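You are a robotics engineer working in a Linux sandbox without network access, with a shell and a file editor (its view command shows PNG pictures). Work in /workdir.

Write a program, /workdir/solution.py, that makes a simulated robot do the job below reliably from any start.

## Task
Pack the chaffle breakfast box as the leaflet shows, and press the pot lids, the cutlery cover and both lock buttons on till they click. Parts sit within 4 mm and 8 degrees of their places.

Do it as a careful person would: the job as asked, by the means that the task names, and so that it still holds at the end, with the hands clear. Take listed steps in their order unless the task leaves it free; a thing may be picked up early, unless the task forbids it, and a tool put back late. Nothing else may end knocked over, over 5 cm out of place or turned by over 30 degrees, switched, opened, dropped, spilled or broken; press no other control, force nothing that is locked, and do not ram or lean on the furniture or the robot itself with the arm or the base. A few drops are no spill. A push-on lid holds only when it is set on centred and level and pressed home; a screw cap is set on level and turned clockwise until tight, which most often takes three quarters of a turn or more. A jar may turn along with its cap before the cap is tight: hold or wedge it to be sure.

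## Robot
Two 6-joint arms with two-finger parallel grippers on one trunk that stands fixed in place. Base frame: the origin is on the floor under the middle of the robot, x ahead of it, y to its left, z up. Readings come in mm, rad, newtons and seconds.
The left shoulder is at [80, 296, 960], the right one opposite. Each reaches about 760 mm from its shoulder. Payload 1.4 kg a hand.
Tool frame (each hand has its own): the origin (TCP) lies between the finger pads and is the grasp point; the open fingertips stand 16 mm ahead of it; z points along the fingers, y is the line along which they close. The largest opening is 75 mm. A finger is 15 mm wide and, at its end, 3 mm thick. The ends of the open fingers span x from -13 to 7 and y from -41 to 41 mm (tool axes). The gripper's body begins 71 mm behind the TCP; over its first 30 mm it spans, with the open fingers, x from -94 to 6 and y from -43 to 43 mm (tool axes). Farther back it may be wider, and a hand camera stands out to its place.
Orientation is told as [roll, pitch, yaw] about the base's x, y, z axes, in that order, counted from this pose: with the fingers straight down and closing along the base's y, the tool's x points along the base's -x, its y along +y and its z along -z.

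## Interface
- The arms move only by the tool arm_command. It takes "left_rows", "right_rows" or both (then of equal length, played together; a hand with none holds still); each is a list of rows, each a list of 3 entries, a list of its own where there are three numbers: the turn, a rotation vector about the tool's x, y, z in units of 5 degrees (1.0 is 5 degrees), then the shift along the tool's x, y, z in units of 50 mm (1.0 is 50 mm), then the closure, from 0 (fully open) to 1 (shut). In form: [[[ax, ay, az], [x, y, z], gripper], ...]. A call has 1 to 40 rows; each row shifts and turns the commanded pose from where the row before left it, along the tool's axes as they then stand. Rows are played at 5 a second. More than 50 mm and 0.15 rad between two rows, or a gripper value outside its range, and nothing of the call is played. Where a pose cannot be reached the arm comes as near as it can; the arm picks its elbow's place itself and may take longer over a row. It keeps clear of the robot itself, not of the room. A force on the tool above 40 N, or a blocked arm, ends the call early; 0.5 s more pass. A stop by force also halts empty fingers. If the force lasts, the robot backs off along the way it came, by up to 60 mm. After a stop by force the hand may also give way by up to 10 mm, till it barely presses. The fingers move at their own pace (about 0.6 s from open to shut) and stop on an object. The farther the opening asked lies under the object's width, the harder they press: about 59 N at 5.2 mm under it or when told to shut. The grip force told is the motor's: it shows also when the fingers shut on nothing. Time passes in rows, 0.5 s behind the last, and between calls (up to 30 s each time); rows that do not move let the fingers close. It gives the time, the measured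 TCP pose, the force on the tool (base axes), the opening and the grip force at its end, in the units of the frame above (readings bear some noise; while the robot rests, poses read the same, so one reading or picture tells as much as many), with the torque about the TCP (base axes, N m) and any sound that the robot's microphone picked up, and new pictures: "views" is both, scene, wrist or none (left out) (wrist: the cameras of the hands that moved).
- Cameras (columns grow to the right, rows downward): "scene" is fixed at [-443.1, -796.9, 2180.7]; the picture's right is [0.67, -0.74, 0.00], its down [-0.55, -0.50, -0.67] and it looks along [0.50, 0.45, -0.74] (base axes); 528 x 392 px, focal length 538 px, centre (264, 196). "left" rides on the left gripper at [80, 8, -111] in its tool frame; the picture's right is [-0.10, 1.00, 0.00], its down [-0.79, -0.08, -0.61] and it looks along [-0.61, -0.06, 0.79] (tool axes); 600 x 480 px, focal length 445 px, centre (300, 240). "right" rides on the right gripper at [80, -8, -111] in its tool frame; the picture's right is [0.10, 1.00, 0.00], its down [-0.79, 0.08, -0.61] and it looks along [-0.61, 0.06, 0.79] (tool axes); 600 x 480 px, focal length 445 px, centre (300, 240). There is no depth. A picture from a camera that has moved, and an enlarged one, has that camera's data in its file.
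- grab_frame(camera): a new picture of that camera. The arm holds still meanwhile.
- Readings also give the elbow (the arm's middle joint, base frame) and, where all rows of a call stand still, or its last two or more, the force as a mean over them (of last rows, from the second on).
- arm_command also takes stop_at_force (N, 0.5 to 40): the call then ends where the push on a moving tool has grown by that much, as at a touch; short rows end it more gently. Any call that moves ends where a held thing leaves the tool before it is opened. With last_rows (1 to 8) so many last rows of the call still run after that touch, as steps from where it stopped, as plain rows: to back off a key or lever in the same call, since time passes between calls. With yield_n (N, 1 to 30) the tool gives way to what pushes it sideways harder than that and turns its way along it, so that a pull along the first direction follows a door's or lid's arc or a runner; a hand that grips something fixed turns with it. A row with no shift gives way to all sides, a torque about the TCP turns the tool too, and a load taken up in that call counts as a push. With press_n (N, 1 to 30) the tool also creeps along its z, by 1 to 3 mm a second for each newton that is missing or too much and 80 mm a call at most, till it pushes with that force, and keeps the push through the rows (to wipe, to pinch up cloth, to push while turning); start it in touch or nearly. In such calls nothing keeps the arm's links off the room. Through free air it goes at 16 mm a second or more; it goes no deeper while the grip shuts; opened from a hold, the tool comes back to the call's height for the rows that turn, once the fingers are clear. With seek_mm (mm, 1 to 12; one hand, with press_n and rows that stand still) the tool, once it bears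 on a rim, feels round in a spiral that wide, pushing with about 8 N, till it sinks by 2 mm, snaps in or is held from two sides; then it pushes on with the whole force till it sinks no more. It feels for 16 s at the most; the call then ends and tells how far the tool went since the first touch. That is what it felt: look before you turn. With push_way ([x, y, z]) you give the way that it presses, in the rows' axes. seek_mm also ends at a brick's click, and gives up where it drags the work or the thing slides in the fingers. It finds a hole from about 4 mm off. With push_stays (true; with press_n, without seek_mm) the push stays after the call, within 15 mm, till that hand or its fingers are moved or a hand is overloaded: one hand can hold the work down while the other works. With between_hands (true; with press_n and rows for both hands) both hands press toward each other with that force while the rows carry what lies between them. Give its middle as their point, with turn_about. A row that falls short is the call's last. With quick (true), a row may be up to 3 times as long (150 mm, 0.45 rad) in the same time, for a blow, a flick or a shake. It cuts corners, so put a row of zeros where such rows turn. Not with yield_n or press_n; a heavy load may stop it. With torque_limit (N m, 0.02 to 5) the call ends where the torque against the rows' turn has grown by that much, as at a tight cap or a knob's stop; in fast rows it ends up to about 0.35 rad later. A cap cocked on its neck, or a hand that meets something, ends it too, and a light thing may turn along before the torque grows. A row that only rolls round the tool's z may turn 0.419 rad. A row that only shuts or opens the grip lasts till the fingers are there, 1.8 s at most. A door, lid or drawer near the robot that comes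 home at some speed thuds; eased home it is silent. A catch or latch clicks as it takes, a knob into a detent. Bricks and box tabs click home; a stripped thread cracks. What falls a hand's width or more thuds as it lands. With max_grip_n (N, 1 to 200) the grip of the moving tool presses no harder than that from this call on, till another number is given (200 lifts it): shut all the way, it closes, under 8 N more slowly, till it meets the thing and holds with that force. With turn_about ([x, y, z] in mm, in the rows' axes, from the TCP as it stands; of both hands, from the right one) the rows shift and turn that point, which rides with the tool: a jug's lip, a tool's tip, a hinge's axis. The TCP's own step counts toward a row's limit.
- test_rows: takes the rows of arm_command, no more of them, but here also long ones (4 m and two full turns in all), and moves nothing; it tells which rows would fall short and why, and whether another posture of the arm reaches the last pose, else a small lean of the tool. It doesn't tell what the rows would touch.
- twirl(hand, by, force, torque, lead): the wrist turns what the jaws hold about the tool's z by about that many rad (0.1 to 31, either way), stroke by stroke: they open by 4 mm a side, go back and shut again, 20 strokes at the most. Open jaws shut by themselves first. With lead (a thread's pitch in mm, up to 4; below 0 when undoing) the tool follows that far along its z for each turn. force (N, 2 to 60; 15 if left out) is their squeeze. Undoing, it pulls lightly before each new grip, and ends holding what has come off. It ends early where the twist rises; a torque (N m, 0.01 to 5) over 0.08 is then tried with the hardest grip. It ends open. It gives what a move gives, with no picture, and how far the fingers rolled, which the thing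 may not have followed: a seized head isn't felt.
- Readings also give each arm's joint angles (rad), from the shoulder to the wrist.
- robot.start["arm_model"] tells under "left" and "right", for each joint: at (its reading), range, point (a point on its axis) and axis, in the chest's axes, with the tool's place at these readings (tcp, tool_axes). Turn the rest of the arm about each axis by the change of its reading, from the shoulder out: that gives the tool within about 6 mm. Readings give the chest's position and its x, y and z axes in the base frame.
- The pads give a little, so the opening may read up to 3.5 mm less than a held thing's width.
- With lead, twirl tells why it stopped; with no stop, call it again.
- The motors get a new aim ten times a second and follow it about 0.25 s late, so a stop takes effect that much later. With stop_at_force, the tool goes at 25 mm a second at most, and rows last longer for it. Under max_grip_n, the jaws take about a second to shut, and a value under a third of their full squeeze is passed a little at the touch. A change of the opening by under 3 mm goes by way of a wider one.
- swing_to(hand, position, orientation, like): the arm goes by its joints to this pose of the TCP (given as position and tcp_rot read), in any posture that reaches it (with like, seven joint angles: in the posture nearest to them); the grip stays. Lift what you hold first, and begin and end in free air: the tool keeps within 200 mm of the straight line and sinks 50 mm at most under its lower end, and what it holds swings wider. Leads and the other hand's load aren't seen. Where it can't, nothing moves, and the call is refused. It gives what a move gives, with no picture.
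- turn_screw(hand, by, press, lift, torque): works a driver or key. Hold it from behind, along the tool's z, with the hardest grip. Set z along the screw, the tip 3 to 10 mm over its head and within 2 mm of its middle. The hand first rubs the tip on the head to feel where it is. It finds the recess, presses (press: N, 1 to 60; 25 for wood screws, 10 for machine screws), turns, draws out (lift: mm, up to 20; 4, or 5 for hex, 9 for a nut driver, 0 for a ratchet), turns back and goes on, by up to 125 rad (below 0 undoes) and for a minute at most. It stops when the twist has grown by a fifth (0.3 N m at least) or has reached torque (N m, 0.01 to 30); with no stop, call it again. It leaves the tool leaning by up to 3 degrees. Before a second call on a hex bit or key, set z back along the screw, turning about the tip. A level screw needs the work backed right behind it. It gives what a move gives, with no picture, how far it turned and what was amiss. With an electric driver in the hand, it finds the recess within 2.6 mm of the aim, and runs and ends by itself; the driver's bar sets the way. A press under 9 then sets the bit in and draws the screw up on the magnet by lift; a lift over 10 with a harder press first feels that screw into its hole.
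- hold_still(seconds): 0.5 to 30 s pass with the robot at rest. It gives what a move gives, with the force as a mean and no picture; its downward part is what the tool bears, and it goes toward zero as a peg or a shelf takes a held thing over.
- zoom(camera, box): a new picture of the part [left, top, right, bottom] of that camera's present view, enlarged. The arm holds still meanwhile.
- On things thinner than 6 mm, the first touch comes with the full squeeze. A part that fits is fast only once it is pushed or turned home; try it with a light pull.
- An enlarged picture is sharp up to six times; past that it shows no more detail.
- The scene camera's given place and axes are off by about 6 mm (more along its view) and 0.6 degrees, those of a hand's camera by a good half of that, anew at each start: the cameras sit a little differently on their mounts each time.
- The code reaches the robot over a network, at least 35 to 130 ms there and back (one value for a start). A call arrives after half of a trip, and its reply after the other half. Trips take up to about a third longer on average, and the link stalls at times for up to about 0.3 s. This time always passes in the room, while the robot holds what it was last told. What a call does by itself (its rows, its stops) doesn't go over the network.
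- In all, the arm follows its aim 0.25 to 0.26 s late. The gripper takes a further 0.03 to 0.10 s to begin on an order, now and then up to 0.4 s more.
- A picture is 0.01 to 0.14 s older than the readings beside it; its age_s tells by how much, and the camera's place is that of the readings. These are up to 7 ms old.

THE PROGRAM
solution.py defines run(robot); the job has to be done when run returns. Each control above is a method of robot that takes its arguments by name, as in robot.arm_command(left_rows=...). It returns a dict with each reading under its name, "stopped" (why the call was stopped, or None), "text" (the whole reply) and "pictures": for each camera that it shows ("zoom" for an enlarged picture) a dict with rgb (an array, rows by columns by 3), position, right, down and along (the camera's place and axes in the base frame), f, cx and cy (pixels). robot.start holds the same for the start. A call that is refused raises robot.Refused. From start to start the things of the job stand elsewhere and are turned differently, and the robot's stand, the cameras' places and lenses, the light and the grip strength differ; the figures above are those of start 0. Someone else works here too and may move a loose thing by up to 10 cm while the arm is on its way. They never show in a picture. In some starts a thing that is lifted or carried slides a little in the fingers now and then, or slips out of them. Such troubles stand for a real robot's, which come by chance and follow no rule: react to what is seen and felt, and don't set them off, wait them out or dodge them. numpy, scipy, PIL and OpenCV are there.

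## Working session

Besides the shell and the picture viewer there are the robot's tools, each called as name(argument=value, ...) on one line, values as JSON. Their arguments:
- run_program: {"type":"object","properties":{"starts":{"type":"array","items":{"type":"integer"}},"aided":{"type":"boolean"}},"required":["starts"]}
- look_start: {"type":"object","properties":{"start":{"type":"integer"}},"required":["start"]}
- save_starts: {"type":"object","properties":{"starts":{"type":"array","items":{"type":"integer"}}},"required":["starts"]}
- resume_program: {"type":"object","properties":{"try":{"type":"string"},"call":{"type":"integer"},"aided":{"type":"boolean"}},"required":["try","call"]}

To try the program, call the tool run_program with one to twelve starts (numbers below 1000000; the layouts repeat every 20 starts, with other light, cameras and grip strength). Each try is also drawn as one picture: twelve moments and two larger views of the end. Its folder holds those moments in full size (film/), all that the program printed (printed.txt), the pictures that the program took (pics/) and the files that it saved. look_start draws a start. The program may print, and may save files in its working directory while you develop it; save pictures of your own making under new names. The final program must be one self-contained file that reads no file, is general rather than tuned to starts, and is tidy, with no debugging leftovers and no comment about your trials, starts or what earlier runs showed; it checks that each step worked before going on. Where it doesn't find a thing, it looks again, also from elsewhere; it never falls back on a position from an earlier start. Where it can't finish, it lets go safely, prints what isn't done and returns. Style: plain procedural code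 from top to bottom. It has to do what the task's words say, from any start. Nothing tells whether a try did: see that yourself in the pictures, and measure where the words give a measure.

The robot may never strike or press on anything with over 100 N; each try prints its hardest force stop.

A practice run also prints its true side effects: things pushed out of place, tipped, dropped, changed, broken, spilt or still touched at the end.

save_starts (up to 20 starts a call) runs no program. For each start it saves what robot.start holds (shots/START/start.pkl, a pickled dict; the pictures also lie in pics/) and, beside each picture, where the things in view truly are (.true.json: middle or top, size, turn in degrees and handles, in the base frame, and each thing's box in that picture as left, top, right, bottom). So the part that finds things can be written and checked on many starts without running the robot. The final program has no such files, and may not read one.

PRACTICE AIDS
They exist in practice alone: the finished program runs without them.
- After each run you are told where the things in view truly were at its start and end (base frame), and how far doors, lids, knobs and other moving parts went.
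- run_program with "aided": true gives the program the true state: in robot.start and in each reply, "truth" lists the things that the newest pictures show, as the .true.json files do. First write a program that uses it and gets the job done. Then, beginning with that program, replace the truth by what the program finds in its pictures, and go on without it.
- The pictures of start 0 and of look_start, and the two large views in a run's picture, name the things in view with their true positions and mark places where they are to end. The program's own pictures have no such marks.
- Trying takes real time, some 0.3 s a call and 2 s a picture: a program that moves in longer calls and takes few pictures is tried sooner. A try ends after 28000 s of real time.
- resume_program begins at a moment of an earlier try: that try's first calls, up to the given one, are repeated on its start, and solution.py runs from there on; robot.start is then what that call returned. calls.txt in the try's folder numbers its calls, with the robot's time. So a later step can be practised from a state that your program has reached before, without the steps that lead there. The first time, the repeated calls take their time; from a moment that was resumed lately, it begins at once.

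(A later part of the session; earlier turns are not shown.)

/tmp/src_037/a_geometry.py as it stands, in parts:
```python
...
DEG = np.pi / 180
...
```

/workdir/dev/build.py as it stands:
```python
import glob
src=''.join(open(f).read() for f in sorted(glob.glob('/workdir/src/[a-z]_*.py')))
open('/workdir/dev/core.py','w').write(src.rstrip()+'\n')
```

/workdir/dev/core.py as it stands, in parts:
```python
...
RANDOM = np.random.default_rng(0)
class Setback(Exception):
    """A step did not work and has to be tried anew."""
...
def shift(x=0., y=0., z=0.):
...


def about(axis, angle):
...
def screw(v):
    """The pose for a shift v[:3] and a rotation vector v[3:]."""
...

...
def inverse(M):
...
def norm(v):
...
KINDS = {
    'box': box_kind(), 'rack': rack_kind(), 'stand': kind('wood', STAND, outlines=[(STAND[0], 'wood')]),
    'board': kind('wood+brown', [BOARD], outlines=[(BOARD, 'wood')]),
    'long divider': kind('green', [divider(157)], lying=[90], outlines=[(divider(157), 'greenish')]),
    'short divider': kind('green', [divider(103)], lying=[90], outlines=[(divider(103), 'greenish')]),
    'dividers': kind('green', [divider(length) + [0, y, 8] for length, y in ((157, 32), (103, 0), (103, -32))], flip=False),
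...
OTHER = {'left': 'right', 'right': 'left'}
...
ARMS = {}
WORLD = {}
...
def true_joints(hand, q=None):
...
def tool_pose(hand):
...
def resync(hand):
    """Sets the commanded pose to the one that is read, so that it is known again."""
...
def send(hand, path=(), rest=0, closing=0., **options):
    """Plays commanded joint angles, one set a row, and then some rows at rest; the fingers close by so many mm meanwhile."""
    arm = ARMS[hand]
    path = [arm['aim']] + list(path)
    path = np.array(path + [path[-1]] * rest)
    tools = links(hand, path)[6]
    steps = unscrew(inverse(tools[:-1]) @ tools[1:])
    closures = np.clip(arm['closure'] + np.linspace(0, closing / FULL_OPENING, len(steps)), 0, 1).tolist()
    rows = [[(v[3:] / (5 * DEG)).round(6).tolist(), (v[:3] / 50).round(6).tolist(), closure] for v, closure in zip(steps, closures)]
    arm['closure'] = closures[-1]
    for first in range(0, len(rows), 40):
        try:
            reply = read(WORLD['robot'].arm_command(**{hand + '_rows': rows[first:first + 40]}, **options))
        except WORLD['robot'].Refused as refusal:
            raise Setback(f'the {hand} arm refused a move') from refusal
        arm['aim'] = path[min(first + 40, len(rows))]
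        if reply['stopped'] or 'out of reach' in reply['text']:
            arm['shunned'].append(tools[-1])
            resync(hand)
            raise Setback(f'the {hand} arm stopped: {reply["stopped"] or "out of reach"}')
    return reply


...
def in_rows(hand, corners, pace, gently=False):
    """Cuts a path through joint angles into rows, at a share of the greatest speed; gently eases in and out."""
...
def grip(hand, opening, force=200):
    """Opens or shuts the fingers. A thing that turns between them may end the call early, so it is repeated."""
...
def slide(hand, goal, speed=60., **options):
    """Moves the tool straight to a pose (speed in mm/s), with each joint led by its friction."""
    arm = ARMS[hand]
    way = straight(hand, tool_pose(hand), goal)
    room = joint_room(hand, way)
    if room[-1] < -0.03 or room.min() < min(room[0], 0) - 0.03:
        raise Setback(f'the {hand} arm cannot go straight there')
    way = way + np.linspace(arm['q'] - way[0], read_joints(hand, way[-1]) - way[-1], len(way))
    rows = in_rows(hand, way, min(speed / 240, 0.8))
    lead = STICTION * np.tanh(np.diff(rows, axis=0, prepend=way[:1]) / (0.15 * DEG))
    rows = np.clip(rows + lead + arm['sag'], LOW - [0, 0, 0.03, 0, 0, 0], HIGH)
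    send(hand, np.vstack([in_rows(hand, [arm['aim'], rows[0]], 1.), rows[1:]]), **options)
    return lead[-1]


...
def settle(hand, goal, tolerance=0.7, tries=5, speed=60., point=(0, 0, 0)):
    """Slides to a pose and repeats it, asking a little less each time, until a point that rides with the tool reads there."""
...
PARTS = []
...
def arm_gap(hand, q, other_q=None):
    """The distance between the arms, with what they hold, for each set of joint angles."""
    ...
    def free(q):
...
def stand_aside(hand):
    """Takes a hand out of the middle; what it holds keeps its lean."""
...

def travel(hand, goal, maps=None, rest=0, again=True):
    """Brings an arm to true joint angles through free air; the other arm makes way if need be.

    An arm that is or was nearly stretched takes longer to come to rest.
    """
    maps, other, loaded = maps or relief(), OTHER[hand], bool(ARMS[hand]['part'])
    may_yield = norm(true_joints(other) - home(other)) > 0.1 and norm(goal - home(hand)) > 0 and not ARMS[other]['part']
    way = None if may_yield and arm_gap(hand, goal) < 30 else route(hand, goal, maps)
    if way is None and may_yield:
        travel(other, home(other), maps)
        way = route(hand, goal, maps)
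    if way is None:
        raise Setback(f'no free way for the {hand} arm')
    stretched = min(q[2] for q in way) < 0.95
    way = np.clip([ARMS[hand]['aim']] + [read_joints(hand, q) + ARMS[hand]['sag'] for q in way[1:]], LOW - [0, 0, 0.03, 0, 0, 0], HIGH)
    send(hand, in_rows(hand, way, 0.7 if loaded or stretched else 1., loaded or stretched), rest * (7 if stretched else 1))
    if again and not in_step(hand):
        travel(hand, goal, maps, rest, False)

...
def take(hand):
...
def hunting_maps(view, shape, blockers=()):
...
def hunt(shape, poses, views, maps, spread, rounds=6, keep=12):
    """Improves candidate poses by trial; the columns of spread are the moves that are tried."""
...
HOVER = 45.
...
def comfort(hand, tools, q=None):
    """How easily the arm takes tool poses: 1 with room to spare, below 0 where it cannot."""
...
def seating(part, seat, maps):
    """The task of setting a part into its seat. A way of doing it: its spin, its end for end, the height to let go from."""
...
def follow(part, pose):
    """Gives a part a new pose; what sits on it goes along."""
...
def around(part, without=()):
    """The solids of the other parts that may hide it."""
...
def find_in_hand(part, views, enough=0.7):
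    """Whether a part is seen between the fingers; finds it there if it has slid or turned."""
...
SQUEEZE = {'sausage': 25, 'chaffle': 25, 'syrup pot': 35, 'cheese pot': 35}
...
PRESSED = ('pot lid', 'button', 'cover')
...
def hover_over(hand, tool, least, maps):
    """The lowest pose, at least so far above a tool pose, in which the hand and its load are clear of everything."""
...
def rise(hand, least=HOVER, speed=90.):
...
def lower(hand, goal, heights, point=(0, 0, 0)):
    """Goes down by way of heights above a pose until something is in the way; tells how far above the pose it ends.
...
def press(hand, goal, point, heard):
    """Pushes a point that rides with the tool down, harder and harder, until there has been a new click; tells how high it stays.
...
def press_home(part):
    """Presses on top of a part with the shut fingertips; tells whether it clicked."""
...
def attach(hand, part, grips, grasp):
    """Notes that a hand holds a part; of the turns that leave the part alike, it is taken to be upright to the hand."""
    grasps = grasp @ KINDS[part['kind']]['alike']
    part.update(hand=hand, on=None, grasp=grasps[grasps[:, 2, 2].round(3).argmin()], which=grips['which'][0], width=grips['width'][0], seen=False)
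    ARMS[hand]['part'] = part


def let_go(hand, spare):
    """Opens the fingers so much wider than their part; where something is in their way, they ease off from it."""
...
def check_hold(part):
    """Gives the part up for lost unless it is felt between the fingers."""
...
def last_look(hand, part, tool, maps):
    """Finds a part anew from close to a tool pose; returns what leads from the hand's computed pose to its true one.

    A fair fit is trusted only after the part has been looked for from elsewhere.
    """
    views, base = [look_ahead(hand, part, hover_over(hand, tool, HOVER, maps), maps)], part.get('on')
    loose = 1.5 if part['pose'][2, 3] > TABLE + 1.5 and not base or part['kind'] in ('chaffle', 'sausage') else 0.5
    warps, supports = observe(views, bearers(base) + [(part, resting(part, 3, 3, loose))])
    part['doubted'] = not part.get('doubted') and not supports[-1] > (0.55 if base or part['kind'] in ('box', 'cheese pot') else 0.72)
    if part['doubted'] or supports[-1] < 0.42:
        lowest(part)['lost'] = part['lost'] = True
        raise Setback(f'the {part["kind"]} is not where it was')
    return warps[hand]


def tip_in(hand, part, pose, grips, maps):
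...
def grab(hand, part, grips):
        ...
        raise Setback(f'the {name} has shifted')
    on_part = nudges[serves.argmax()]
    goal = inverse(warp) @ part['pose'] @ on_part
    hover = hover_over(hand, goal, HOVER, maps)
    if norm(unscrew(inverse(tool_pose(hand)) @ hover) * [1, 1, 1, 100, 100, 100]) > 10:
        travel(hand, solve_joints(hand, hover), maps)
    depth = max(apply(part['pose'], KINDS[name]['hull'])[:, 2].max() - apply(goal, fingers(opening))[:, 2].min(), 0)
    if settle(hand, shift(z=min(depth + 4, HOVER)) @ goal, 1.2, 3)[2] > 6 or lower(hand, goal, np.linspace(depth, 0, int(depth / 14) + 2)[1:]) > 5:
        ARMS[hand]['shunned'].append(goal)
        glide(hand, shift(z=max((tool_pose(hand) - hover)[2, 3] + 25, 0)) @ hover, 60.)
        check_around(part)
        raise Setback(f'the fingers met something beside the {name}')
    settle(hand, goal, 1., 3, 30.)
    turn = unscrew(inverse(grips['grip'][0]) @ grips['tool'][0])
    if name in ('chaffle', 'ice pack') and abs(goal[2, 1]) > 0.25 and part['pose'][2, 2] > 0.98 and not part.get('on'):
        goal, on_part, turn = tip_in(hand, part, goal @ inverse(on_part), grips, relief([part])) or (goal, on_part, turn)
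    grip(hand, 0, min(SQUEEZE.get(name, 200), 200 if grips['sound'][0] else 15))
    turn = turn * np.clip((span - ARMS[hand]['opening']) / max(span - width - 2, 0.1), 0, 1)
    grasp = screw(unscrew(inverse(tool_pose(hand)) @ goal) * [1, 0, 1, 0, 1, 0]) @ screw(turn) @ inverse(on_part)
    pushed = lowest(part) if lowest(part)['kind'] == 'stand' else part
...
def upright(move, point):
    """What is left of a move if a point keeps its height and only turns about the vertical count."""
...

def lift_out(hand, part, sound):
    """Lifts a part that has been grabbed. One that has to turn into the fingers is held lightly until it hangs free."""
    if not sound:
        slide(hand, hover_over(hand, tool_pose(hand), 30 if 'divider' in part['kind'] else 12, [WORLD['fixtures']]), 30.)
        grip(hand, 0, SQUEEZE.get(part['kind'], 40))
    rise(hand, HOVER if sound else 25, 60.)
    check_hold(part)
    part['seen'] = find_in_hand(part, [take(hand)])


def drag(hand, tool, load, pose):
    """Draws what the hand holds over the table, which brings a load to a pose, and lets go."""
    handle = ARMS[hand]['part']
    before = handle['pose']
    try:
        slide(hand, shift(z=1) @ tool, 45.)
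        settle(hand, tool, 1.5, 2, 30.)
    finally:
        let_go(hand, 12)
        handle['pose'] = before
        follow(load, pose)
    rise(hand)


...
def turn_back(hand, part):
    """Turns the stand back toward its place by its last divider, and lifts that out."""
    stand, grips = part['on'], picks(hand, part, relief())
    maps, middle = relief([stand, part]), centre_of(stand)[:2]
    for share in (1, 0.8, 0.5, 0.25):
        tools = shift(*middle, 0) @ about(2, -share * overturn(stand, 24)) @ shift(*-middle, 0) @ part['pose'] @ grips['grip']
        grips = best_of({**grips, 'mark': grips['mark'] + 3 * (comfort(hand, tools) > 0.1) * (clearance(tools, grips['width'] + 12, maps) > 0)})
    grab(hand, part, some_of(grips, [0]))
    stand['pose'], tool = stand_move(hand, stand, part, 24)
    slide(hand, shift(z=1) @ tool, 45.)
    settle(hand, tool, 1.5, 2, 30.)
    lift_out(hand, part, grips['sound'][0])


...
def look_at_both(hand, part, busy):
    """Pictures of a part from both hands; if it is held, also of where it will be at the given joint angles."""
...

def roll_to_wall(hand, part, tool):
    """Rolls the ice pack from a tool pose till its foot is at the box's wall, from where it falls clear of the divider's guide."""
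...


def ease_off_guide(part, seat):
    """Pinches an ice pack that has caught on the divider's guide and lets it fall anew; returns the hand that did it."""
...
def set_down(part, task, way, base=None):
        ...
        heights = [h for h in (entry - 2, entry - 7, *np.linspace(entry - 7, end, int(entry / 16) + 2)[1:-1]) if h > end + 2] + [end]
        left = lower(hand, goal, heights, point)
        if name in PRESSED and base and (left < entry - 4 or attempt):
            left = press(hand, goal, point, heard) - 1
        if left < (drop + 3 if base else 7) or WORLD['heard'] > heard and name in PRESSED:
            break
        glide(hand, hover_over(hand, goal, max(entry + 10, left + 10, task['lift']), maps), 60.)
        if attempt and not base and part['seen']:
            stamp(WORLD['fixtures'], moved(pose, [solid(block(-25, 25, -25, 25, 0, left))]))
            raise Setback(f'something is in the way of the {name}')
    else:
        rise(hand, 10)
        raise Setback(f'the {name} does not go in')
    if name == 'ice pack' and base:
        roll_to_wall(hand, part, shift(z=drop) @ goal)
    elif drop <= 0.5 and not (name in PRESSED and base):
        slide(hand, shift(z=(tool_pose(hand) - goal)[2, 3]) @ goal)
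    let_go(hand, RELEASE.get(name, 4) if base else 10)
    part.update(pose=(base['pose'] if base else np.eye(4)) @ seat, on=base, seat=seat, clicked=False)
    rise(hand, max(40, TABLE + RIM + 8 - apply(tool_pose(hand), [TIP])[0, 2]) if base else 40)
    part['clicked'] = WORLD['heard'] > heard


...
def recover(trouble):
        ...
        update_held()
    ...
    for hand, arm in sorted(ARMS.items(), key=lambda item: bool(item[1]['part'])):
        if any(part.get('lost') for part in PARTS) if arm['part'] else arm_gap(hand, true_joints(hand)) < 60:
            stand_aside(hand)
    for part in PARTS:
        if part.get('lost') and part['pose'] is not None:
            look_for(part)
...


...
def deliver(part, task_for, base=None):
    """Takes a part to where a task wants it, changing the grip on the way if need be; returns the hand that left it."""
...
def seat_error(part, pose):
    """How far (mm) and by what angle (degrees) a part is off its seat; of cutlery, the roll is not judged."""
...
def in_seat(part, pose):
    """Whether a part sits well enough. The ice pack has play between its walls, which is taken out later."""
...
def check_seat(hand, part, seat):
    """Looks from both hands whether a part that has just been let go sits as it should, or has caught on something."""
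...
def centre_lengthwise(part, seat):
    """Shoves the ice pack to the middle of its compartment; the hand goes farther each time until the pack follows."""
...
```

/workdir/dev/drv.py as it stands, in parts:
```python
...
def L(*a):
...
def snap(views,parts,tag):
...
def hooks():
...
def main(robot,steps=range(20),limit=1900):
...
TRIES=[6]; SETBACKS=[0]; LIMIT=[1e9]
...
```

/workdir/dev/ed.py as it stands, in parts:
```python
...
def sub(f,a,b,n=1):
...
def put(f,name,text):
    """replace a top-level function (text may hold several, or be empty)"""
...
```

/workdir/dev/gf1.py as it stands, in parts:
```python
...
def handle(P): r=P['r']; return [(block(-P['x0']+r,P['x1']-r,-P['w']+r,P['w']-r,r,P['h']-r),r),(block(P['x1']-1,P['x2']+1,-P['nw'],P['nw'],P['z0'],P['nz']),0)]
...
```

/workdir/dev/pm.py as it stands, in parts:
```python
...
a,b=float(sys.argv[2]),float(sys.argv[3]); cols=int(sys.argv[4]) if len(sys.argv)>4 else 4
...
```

View /tmp/m.png

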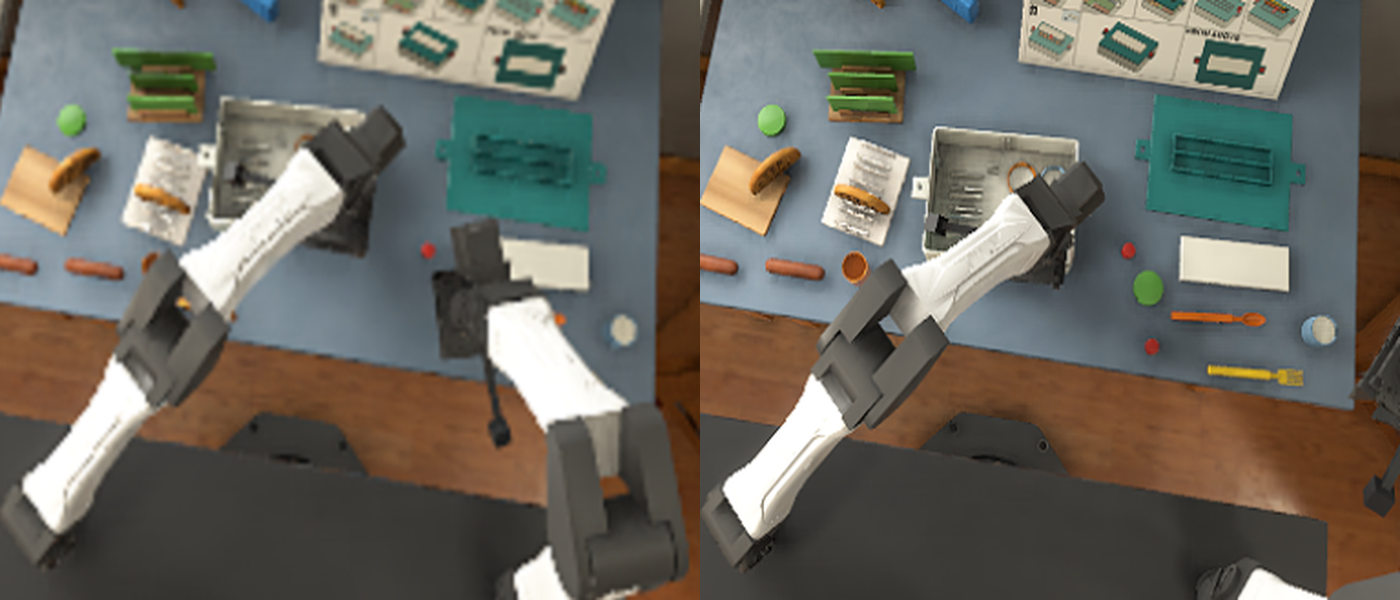

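```bash
cd /workdir; cat > /tmp/p1.py <<'E'
import sys; sys.path.insert(0,'/workdir/dev')
from ed import *
sub('c_arm','''    """Plays commanded joint angles, one set a row, and then some rows at rest; the fingers close by so many mm meanwhile."""
''','''    """Plays commanded joint angles, one set a row, and then some rows at rest; the fingers close by so many mm meanwhile.

    An empty hand that is stopped because a thing has left it goes on from there.
    """
''')
sub('c_arm','''        if reply['stopped'] or 'out of reach' in reply['text']:
            arm['shunned'].append(tools[-1])
            resync(hand)
            raise Setback(f'the {hand} arm stopped: {reply["stopped"] or "out of reach"}')
''','''        why = reply['stopped'] or ''.join(re.findall('out of reach.*', reply['text']))
        if why:
            resync(hand)
            if 'left the tool' in why and not arm['part']:
                ahead = path[norm(path - arm['aim']).argmin():]
                return send(hand, np.vstack([in_rows(hand, [arm['aim'], ahead[0]], 1.), ahead[1:]]), **options)
            arm['shunned'].append(tools[-1])
            raise Setback(f'the {hand} arm stopped: {why}')
''')
sub('c_arm','''        raise Setback(f'the {hand} arm cannot go straight there')
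''','''        raise Setback(f'the {hand} arm cannot go straight there')
    make_way(hand, way[1:])
''')
sub('d_space','''def travel(hand, goal, maps=None''','''def make_way(hand, q):
    """Takes the other arm aside if it is idle and close to joint angles that this one is about to take."""
    if not ARMS[OTHER[hand]]['part'] and arm_gap(hand, q).min() < 22:
        with contextlib.suppress(Setback):
            stand_aside(OTHER[hand])


def travel(hand, goal, maps=None''')
# handling
sub('j_handling',"""    part.update(hand=hand, on=None, grasp=grasps[grasps[:, 2, 2].round(3).argmin()], which=grips['which'][0], width=grips['width'][0], seen=False)
""","""    part.update(hand=hand, on=None, grasp=grasps[grasps[:, 2, 2].round(3).argmin()], which=grips['which'][0], width=grips['width'][0],
                seen=False, found=False, heard=np.inf)
""")
sub('j_handling',"""        raise Setback(f'the {part["kind"]} is not where it was')
    return warps[hand]
""","""        raise Setback(f'the {part["kind"]} is not where it was')
    part['found'] = supports[-1] > 0.55
    return warps[hand]
""")
sub('j_handling',"""        ARMS[hand]['shunned'].append(goal)
        grip(hand, opening)
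""","""        ARMS[hand]['shunned'].append(goal)
        part['lost'] = len(ARMS[hand]['shunned']) > 1
        grip(hand, opening)
""")
put('j_handling','lift_out','''
def unwedge(hand, stand):
    """Rights a held divider that leans outward in an outer slot, since the stand would hang on it as on a clamp."""
    foot = inverse(stand['pose']) @ tool_pose(hand) @ ARMS[hand]['part']['grasp']
    outward, pivot = np.sign(foot[1, 3]) * (abs(foot[1, 3]) > 16), stand['pose'] @ shift(*foot[:3, 3])
    tool = pivot @ about(0, foot[1, 2] + 0.02 * outward) @ inverse(pivot) @ tool_pose(hand)
    if outward * foot[1, 2] > 0.04 and comfort(hand, shift(z=np.array([0, HOVER])) @ tool).min() > 0:
        settle(hand, tool, 1.5, 2, 25.)


def lift_out(hand, part, sound, stand=None):
    """Lifts a part that has been grabbed. One that has to turn into the fingers is held lightly until it hangs free.

    If the stand comes up with a divider, both are put back.
    """
    if stand and sound:
        unwedge(hand, stand)
    start = tool_pose(hand)
    if not sound:
        slide(hand, hover_over(hand, start, 30 if 'divider' in part['kind'] else 12, [WORLD['fixtures']]), 30.)
        grip(hand, 0, SQUEEZE.get(part['kind'], 40))
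    rise(hand, HOVER if sound else 25, 60.)
    check_hold(part)
    if stand and came_along(hand, stand, tool_pose(hand) @ inverse(start)):
        settle(hand, shift(z=28) @ start, 1.5, 3, 40.)
        lower(hand, start, (18, 9, 1))
        let_go(hand, 12)
        part['on'], stand['lost'] = stand, True
        rise(hand)
        raise Setback(f'the stand came up with the {part["kind"]}')
    part['seen'] = find_in_hand(part, [take(hand)])
''')
sub('j_handling',"""    lift_out(hand, part, grips['sound'][0])
""","""    lift_out(hand, part, grips['sound'][0], stand)
""")
sub('k_job',"""        lift_out(hand, part, sound)
""","""        lift_out(hand, part, sound, stand if stand['kind'] == 'stand' else None)
""")
sub('j_handling','''    """Draws what the hand holds over the table, which brings a load to a pose, and lets go."""''','''    """Draws what the hand holds over the table, which brings a load to a pose or as near as the tool gets, and lets go."""''')
sub('j_handling',"""        settle(hand, tool, 1.5, 2, 30.)
    finally:
        let_go(hand, 12)
        handle['pose'] = before
        follow(load, pose)
""","""        settle(hand, tool, 1.5, 2, 30.)
    finally:
        let_go(hand, 12)
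        handle['pose'] = before
        follow(load, upright(tool_pose(hand) @ inverse(tool), pose[:3, 3]) @ pose)
""")
sub('j_handling','''def roll_to_wall(''','''def came_along(hand, stand, move):
    """Whether the stand is rather seen where a move of the hand would have taken it than where it stood."""
    views, shape, marks = look_at_both(hand, stand, [true_joints(hand)]), KINDS['stand'], []
    maps = [hunting_maps(view, shape, around(stand)) for view in views]
    for pose, spread in ((move @ stand['pose'], np.array([3, 3, 4, 0.12, 0.05, 0.05])), (stand['pose'], np.array([6, 6, 0, 0, 0, 0.08]))):
        marks.append(hunt(shape, pose @ screw(RANDOM.normal(size=(200, 6)) * spread), views, maps, np.diag(spread) / 3, 3)[1][0])
    return marks[0] > marks[1] + 0.1


def roll_to_wall(''')
sub('j_handling',"""        left = lower(hand, goal, heights, point)
        if name in PRESSED and base and (left < entry - 4 or attempt):
            left = press(hand, goal, point, heard) - 1
        if left < (drop + 3 if base else 7) or WORLD['heard'] > heard and name in PRESSED:
            break
""","""        try:
            left = lower(hand, goal, heights, point)
            if name in PRESSED and base and (left < entry - 4 or attempt):
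                left = press(hand, goal, point, heard) - 1
        except Setback:
            if WORLD['heard'] <= heard or name not in PRESSED:
                raise
        if WORLD['heard'] > heard and name in PRESSED or left < (drop + 3 if base else 7):
            break
""")
sub('j_handling',"""        rise(hand, 10)
        raise Setback(f'the {name} does not go in')
""","""        rise(hand, 10)
        part['jams'] = part.get('jams', 0) + 1
        part['astray'] = WORLD['box']['lost'] = part['jams'] % 2 == 0
        raise Setback(f'the {name} does not go in')
""")
sub('j_handling',"""on=base, seat=seat, clicked=False)
""","""on=base, seat=seat, heard=heard)
""")
sub('j_handling',"""    part['clicked'] = WORLD['heard'] > heard
""","")
sub('k_job',"""        if any(part.get('lost') for part in PARTS) if arm['part'] else arm_gap(hand, true_joints(hand)) < 60:
            stand_aside(hand)
""","""        if any(part.get('lost') for part in PARTS) if arm['part'] else arm_gap(hand, true_joints(hand)) < 60:
            with contextlib.suppress(Setback):
                stand_aside(hand)
""")
put('k_job','pack','''
def has_clicked(part, base):
    """Whether there has been a click since a part was brought to its seat."""
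    return part['kind'] in PRESSED and part.get('on') is base and WORLD['heard'] > part.get('heard', np.inf)


def pack(part, base, seat):
    """Puts a part into its seat, unless it has just been heard or found there, and presses it home if it is to click."""
    name = part['kind']
    if has_clicked(part, base) or part.pop('found', False) and not part['hand'] and in_seat(part, base['pose'] @ seat):
        part.update(on=base, seat=seat, heard=WORLD['heard'] - has_clicked(part, base))
    elif name == 'ice pack' and part.get('on') is base and norm(seat_error(part, base['pose'] @ seat)[0]) < 14 and part.get('easings', 0) < 3:
        part['easings'] = part.get('easings', 0) + 1
        check_seat(ease_off_guide(part, seat), part, seat)
    else:
        hand = deliver(part, lambda maps: seating(part, base['pose'] @ seat, maps), base)
        if not has_clicked(part, base):
            check_seat(hand, part, seat)
    if name == 'ice pack':
        centre_lengthwise(part, seat)
    if name in PRESSED and not has_clicked(part, base):
        part['presses'] = part.get('presses', 0) + 1
        if not press_home(part) and (part['presses'] < 2 or seat_error(part, base['pose'] @ seat)[0][2] > 1):
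            raise Setback(f'the {name} has not clicked')
    part.update(done=True, clicked=has_clicked(part, base))
    for arm in ARMS.values():
        arm['shunned'].clear()
''')
E
python3 /tmp/p1.py; python3 dev/build.py; python3 dev/lint.py; grep -n "clicked\|'found'" dev/core.py; grep -n "^def comfort" -A12 dev/core.py; grep -n "^TROUBLES" dev/core.py
```

```text
unused top ['run']
dups ['KINDS']
long lines 0 150
Counter({'box': 21, 'heard': 10, 'fixtures': 6, 'table': 6, 'robot': 4, 'time': 2})
2272:    """Presses on top of a part with the shut fingertips; tells whether it clicked."""
2349:    part['found'] = supports[-1] > 0.55
3043:def has_clicked(part, base):
3051:    if has_clicked(part, base) or part.pop('found', False) and not part['hand'] and in_seat(part, base['pose'] @ seat):
3052:        part.update(on=base, seat=seat, heard=WORLD['heard'] - has_clicked(part, base))
3058:        if not has_clicked(part, base):
3062:    if name in PRESSED and not has_clicked(part, base):
3065:            raise Setback(f'the {name} has not clicked')
3066:    part.update(done=True, clicked=has_clicked(part, base))
3072:    """If a part has been heard to come off, presses on those that have clicked and can still be got at, till it clicks again."""
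3073:    clicked = [part for part in PARTS if part.get('clicked')]
3075:    for part in clicked:
3076:        if WORLD['heard'] < len(clicked) and not (shut and part['kind'] == 'pot lid'):
3084:    part['found'] = support > 0.6 and count > 40
3085:    if not part['found']:
3160:        notes.append(f'{part["kind"]} clicked' if part.get('clicked') else f'{part["kind"]} {norm(miss):.1f} mm/{angle:.0f} deg')
1654:def comfort(hand, tools, q=None):
1655-    """How easily the arm takes tool poses: 1 with room to spare, below 0 where it cannot."""
1656-    q = solve_joints(hand, tools) if q is None else q
1657-    reach = 516 * (np.cos(0.115) - np.cos((np.nan_to_num(q[..., 2]) - 0.24) / 2))
1658-    return np.minimum(np.minimum(joint_room(hand, q) / 0.15, reach / 20), 1)
1659-
1660-
1661-def rate(hand, tools, openings, worth, maps, lift):
1662-    """Marks for tool poses at which to take or leave a part, coming from and going to a height above."""
1663-    shape = tools.shape[:-2]
1664-    tools, openings, worth = tools.reshape(-1, 4, 4), np.broadcast_to(openings, shape).ravel(), np.broadcast_to(worth, shape).ravel()
1665-    marks, worth = np.full(len(tools), -np.inf), worth - np.arccos(np.clip(-tools[:, 2, 2], -1, 1)) ** 2
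1666-    some = np.flatnonzero(np.isfinite(worth) & (tools[:, 2, 2] < -0.25))
26:TROUBLES = (Setback, ValueError, IndexError, cv2.error)      # the others come of fits and plans with nothing to go on
```

```bash
cd /workdir; cat >> dev/drv.py <<'E'

def wedge_hooks(force):
    oh=core.hunt; last=[]
    def hunt(*a,**k):
        r=oh(*a,**k)
        if sys._getframe(1).f_code.co_name=='came_along':
            L('STANDMARK',float(r[1][0]),'views',len(a[2])); last.append(dict(kind='stand',pose=r[0][0]))
            if len(last)==2: snap(a[2],last[::-1],'s'); last.clear()
        return r
    core.hunt=hunt
    ou=core.unwedge
    def unwedge(hand,stand):
        part=ARMS[hand]['part']; foot=inverse(stand['pose'])@tool_pose(hand)@part['grasp']
        outward,pivot=np.sign(foot[1,3])*(abs(foot[1,3])>16),stand['pose']@shift(*foot[:3,3])
        L('UNWEDGE',foot[:3,3].round(1),'outward lean',float(outward*foot[1,2]/DEG))
        if force and outward and not part.get('forced'):
            part['forced']=True; tool=pivot@about(0,foot[1,2]-0.17*outward)@inverse(pivot)@tool_pose(hand)
            if core.comfort(hand,shift(z=np.array([0,45.]))@tool).min()>0: L('FORCED'); core.settle(hand,tool,1.5,2,25.); return
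        ou(hand,stand)
    core.unwedge=unwedge
    om=core.make_way
    def make_way(hand,q):
        if not ARMS[OTHER[hand]]['part'] and core.arm_gap(hand,q).min()<22: L('MAKE WAY',hand,float(core.arm_gap(hand,q).min()),sys._getframe(2).f_code.co_name,sys._getframe(3).f_code.co_name)
        om(hand,q)
    core.make_way=make_way
E
cat > solution.py <<'E'
import sys; sys.path.insert(0,'/workdir/dev'); import drv
def run(robot):
    drv.wedge_hooks(int(drv.START) in (143,133,142,140,147)); drv.TRIES[0]=7
    drv.main(robot)
E
cd dev; python3 -c "
import drv; drv.wedge_hooks(True); drv.hooks(); print(drv.OTHER, drv.about, drv.tool_pose)"; cd ..
```

```text
{'left': 'right', 'right': 'left'} <function about at 0x7fec9f273e20> <function tool_pose at 0x7fec9e5e2840>
```

run_program(starts=[143,133,142,140,147,148,157,131])

```text
start 143: the simulator could not run this start; take another

start 133: the simulator could not run this start; take another

start 142: the simulator could not run this start; take another

start 140: the simulator could not run this start; take another

start 147: the simulator could not run this start; take another

start 148: the simulator could not run this start; take another

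start 157: the simulator could not run this start; take another

start 131: the simulator could not run this start; take another
```

```bash
cd /workdir; ls -d runs/038* 2>&1; for d in runs/038*; do ls -la $d | head; done 2>/dev/null | head -40; free -m; df -h /tmp /workdir; ps aux --sort=-rss | head -8 | cut -c1-160
```

```text
runs/038_start131
runs/038_start133
runs/038_start140
runs/038_start142
runs/038_start143
runs/038_start147
runs/038_start148
runs/038_start157
total 12840
drwxr-xr-x   4 agent agent     4096 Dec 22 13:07 .
drwxr-xr-x 154 agent agent     4096 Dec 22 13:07 ..
drwxr-xr-x   2 agent agent     4096 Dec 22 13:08 .link
-rw-r--r--   1 agent agent      203 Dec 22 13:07 log.txt
drwxr-xr-x   2 agent agent     4096 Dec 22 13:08 pics
-rw-r--r--   1 agent agent        0 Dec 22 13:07 printed.txt
-rw-r--r--   1 agent agent    19612 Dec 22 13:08 sends.pkl
-rw-r--r--   1 agent agent      171 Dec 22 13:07 solution.py
-rw-r--r--   1 agent agent 13100531 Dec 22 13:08 views.pkl
total 14236
drwxr-xr-x   5 agent agent     4096 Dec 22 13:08 .
drwxr-xr-x 154 agent agent     4096 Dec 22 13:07 ..
drwxr-xr-x   2 agent agent     4096 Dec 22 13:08 .link
drwxr-xr-x   2 agent agent     4096 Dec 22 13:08 dbg
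-rw-r--r--   1 agent agent     1022 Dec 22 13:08 log.txt
drwxr-xr-x   2 agent agent     4096 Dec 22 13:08 pics
-rw-r--r--   1 agent agent        0 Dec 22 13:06 printed.txt
-rw-r--r--   1 agent agent    25743 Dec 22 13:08 sends.pkl
-rw-r--r--   1 agent agent      171 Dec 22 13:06 solution.py
total 13600
drwxr-xr-x   5 agent agent     4096 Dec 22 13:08 .
drwxr-xr-x 154 agent agent     4096 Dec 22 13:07 ..
drwxr-xr-x   2 agent agent     4096 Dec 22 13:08 .link
drwxr-xr-x   2 agent agent     4096 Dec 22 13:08 dbg
-rw-r--r--   1 agent agent      730 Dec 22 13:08 log.txt
drwxr-xr-x   2 agent agent     4096 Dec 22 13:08 pics
-rw-r--r--   1 agent agent        0 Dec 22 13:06 printed.txt
-rw-r--r--   1 agent agent    23173 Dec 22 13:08 sends.pkl
-rw-r--r--   1 agent agent      171 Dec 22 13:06 solution.py
total 13556
drwxr-xr-x   4 agent agent     4096 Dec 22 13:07 .
drwxr-xr-x 154 agent agent     4096 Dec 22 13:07 ..
drwxr-xr-x   2 agent agent     4096 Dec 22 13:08 .link
-rw-r--r--   1 agent agent      212 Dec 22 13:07 log.txt
drwxr-xr-x   2 agent agent     4096 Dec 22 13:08 pics
-rw-r--r--   1 agent agent        0 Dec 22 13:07 printed.txt
-rw-r--r--   1 agent agent    20132 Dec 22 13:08 sends.pkl
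-rw-r--r--   1 agent agent      171 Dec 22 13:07 solution.py
-rw-r--r--   1 agent agent 13835043 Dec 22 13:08 views.pkl
               total        used        free      shared  buff/cache   available
Mem:            3984         373        3262          13         590        3611
Swap:              0           0           0
Filesystem      Size  Used Avail Use% Mounted on
/dev/vda        252G  4.5G   77G   6% /
/dev/vda        252G  4.5G   77G   6% /
USER       PID %CPU %MEM    VSZ   RSS TTY      STAT START   TIME COMMAND
root         1  0.8  0.3  66632 13972 ?        S<Ll 12:21   0:23 /process_api --firecracker-init --addr 0.0.0.0:2024 --max-ws-buffer-size 32768 --block-local-co
agent     1627  0.0  0.1   5868  4816 ?        Ss   12:23   0:00 bash /dev/fd/3
agent     2773  0.0  0.1   7112  4176 ?        R    13:08   0:00 ps aux --sort=-rss
agent     2775  0.0  0.0   7696  3364 ?        S    13:08   0:00 cut -c1-160
agent     2774  0.0  0.0   7696  3248 ?        S    13:08   0:00 head -8
agent     2748  0.0  0.0   5868  3048 ?        S    13:08   0:00 bash /dev/fd/3
```

```bash
cd /workdir; tail -n 3 runs/038_*/log.txt | cut -c1-200; dmesg 2>&1 | tail -5; grep -h CHECKPOINT runs/035_start85/log.txt | sed -n '1p;$p'; grep -n "def record" -A14 dev/u.py | cut -c1-200
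```

```text
==> runs/038_start131/log.txt <==
   0.8 c1 p0 resync right [-33.7 -20.5 -83.3 -75.8 -89.6 -33.5] begin
   5.3 c4 p0 find_box
   7.5 c6 p1 find_box -> [508.  74. 740.]

==> runs/038_start133/log.txt <==
 133.5 c88 p36 way_down -> 4.43
 133.5 c88 p36 set_down left cheese pot [325. 115. 740.] drop 0.00 lean8 roll0
 136.4 c90 p37  observe cheese pot s0.60 d[0.2 0.4 0.5 0.3 0.4 0. ] warp [ 0.  0.  0. -0.  0.  0.] 

==> runs/038_start140/log.txt <==
 130.6 c75 p34 grab left cheese pot [427.  53. 759.] mark 15.48 which 0 span 38  lean5 roll0 at [-7.  0. 36.] slant [0. 0. 0.]
 137.4 c78 p35  observe cheese pot s0.97 d[ 0.5  0.2 -0.3  0.   0.1 -1.2] warp [-0.1  0.  -0.8 -0.   0.1 -0. ] 
 141.8 c82 p35  lower -> [9.7 0. ] left 0.29 F [-2.  1.  0.] xy [-0.7  0.7]

==> runs/038_start142/log.txt <==
   0.8 c1 p0 resync right [-32.2 -17.8 -86.9 -75.2 -89.8 -32.5] begin
   5.1 c4 p0 find_box
   7.3 c6 p1 find_box -> [ 551. -124.  740.]

==> runs/038_start143/log.txt <==
 140.8 c84 p34 grab -> opening 36.40
 142.2 c86 p35 way_down -> 3.60
 142.2 c86 p35 set_down right cheese pot [ 380. -285.  740.] drop 0.00 lean1 roll0

==> runs/038_start147/log.txt <==
 141.9 c77 p35 ##### STEP 0 long divider
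 141.9 c77 p35 box_goal -> [568.  -2.] [428.  -2.] ['syrup pot', 'pot lid', 'button']
 141.9 c77 p35 grab left syrup pot [410.  14. 759.] mark 15.14 which 0 span 38  lean2 roll0 at [-3.  0. 35.] slant [0. 0. 0.]

==> runs/038_start148/log.txt <==
   1.3 c1 p0 resync right [-32.4 -18.2 -86.6 -76.3 -89.8 -32.3] begin
   6.4 c4 p0 find_box
   8.7 c6 p1 find_box -> [558.   9. 740.]

==> runs/038_start157/log.txt <==
   0.8 c1 p0 resync right [-28.3 -11.4 -94.7 -73.8 -89.7 -28.5] begin
   4.9 c4 p0 find_box
   7.1 c6 p1 find_box -> [ 532. -168.  740.]
bash: line 41: dmesg: command not found
 135.1 c77 p35 === CHECKPOINT step 0 call 77 cpu 28 rss 263 07:24
1374.0 c936 p190 === CHECKPOINT step 20 call 936 cpu 220 rss 424 07:55
22:def record(keep=True):
23-    """log every picture (png) with arm states and truth"""
24-    orig=core.make_view; oread=core.read
25-    def rd(reply):
26-        if 'truth' in reply: WORLD['truth']=reply['truth']
27-        WORLD['t']=reply.get('t',WORLD.get('t'))
28-        return oread(reply)
29-    def mv(hand,pic):
30-        v=orig(hand,pic); v['n']=len(LOG)
31-        e=dict(hand=hand,f=pic['f'],cx=pic['cx'],cy=pic['cy'],png=cv2.imencode('.png',pic['rgb'],[cv2.IMWRITE_PNG_COMPRESSION,1])[1],states=v['states'],truth=WORLD.get('truth'),tag=WORLD.get('tag')
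32-        LOG.append(None)
33-        with open('views.pkl','ab') as f: pickle.dump(e,f)
34-        return v
35-    core.make_view=mv; core.read=rd
36-def entries(d):
```

```bash
cd /workdir; rm -f runs/038_*/views.pkl; sed -i 's/(143,133,142,140,147)/(163,153,162,160,167)/' solution.py; cat solution.py
```

```text
import sys; sys.path.insert(0,'/workdir/dev'); import drv
def run(robot):
    drv.wedge_hooks(int(drv.START) in (163,153,162,160,167)); drv.TRIES[0]=7
    drv.main(robot)
```

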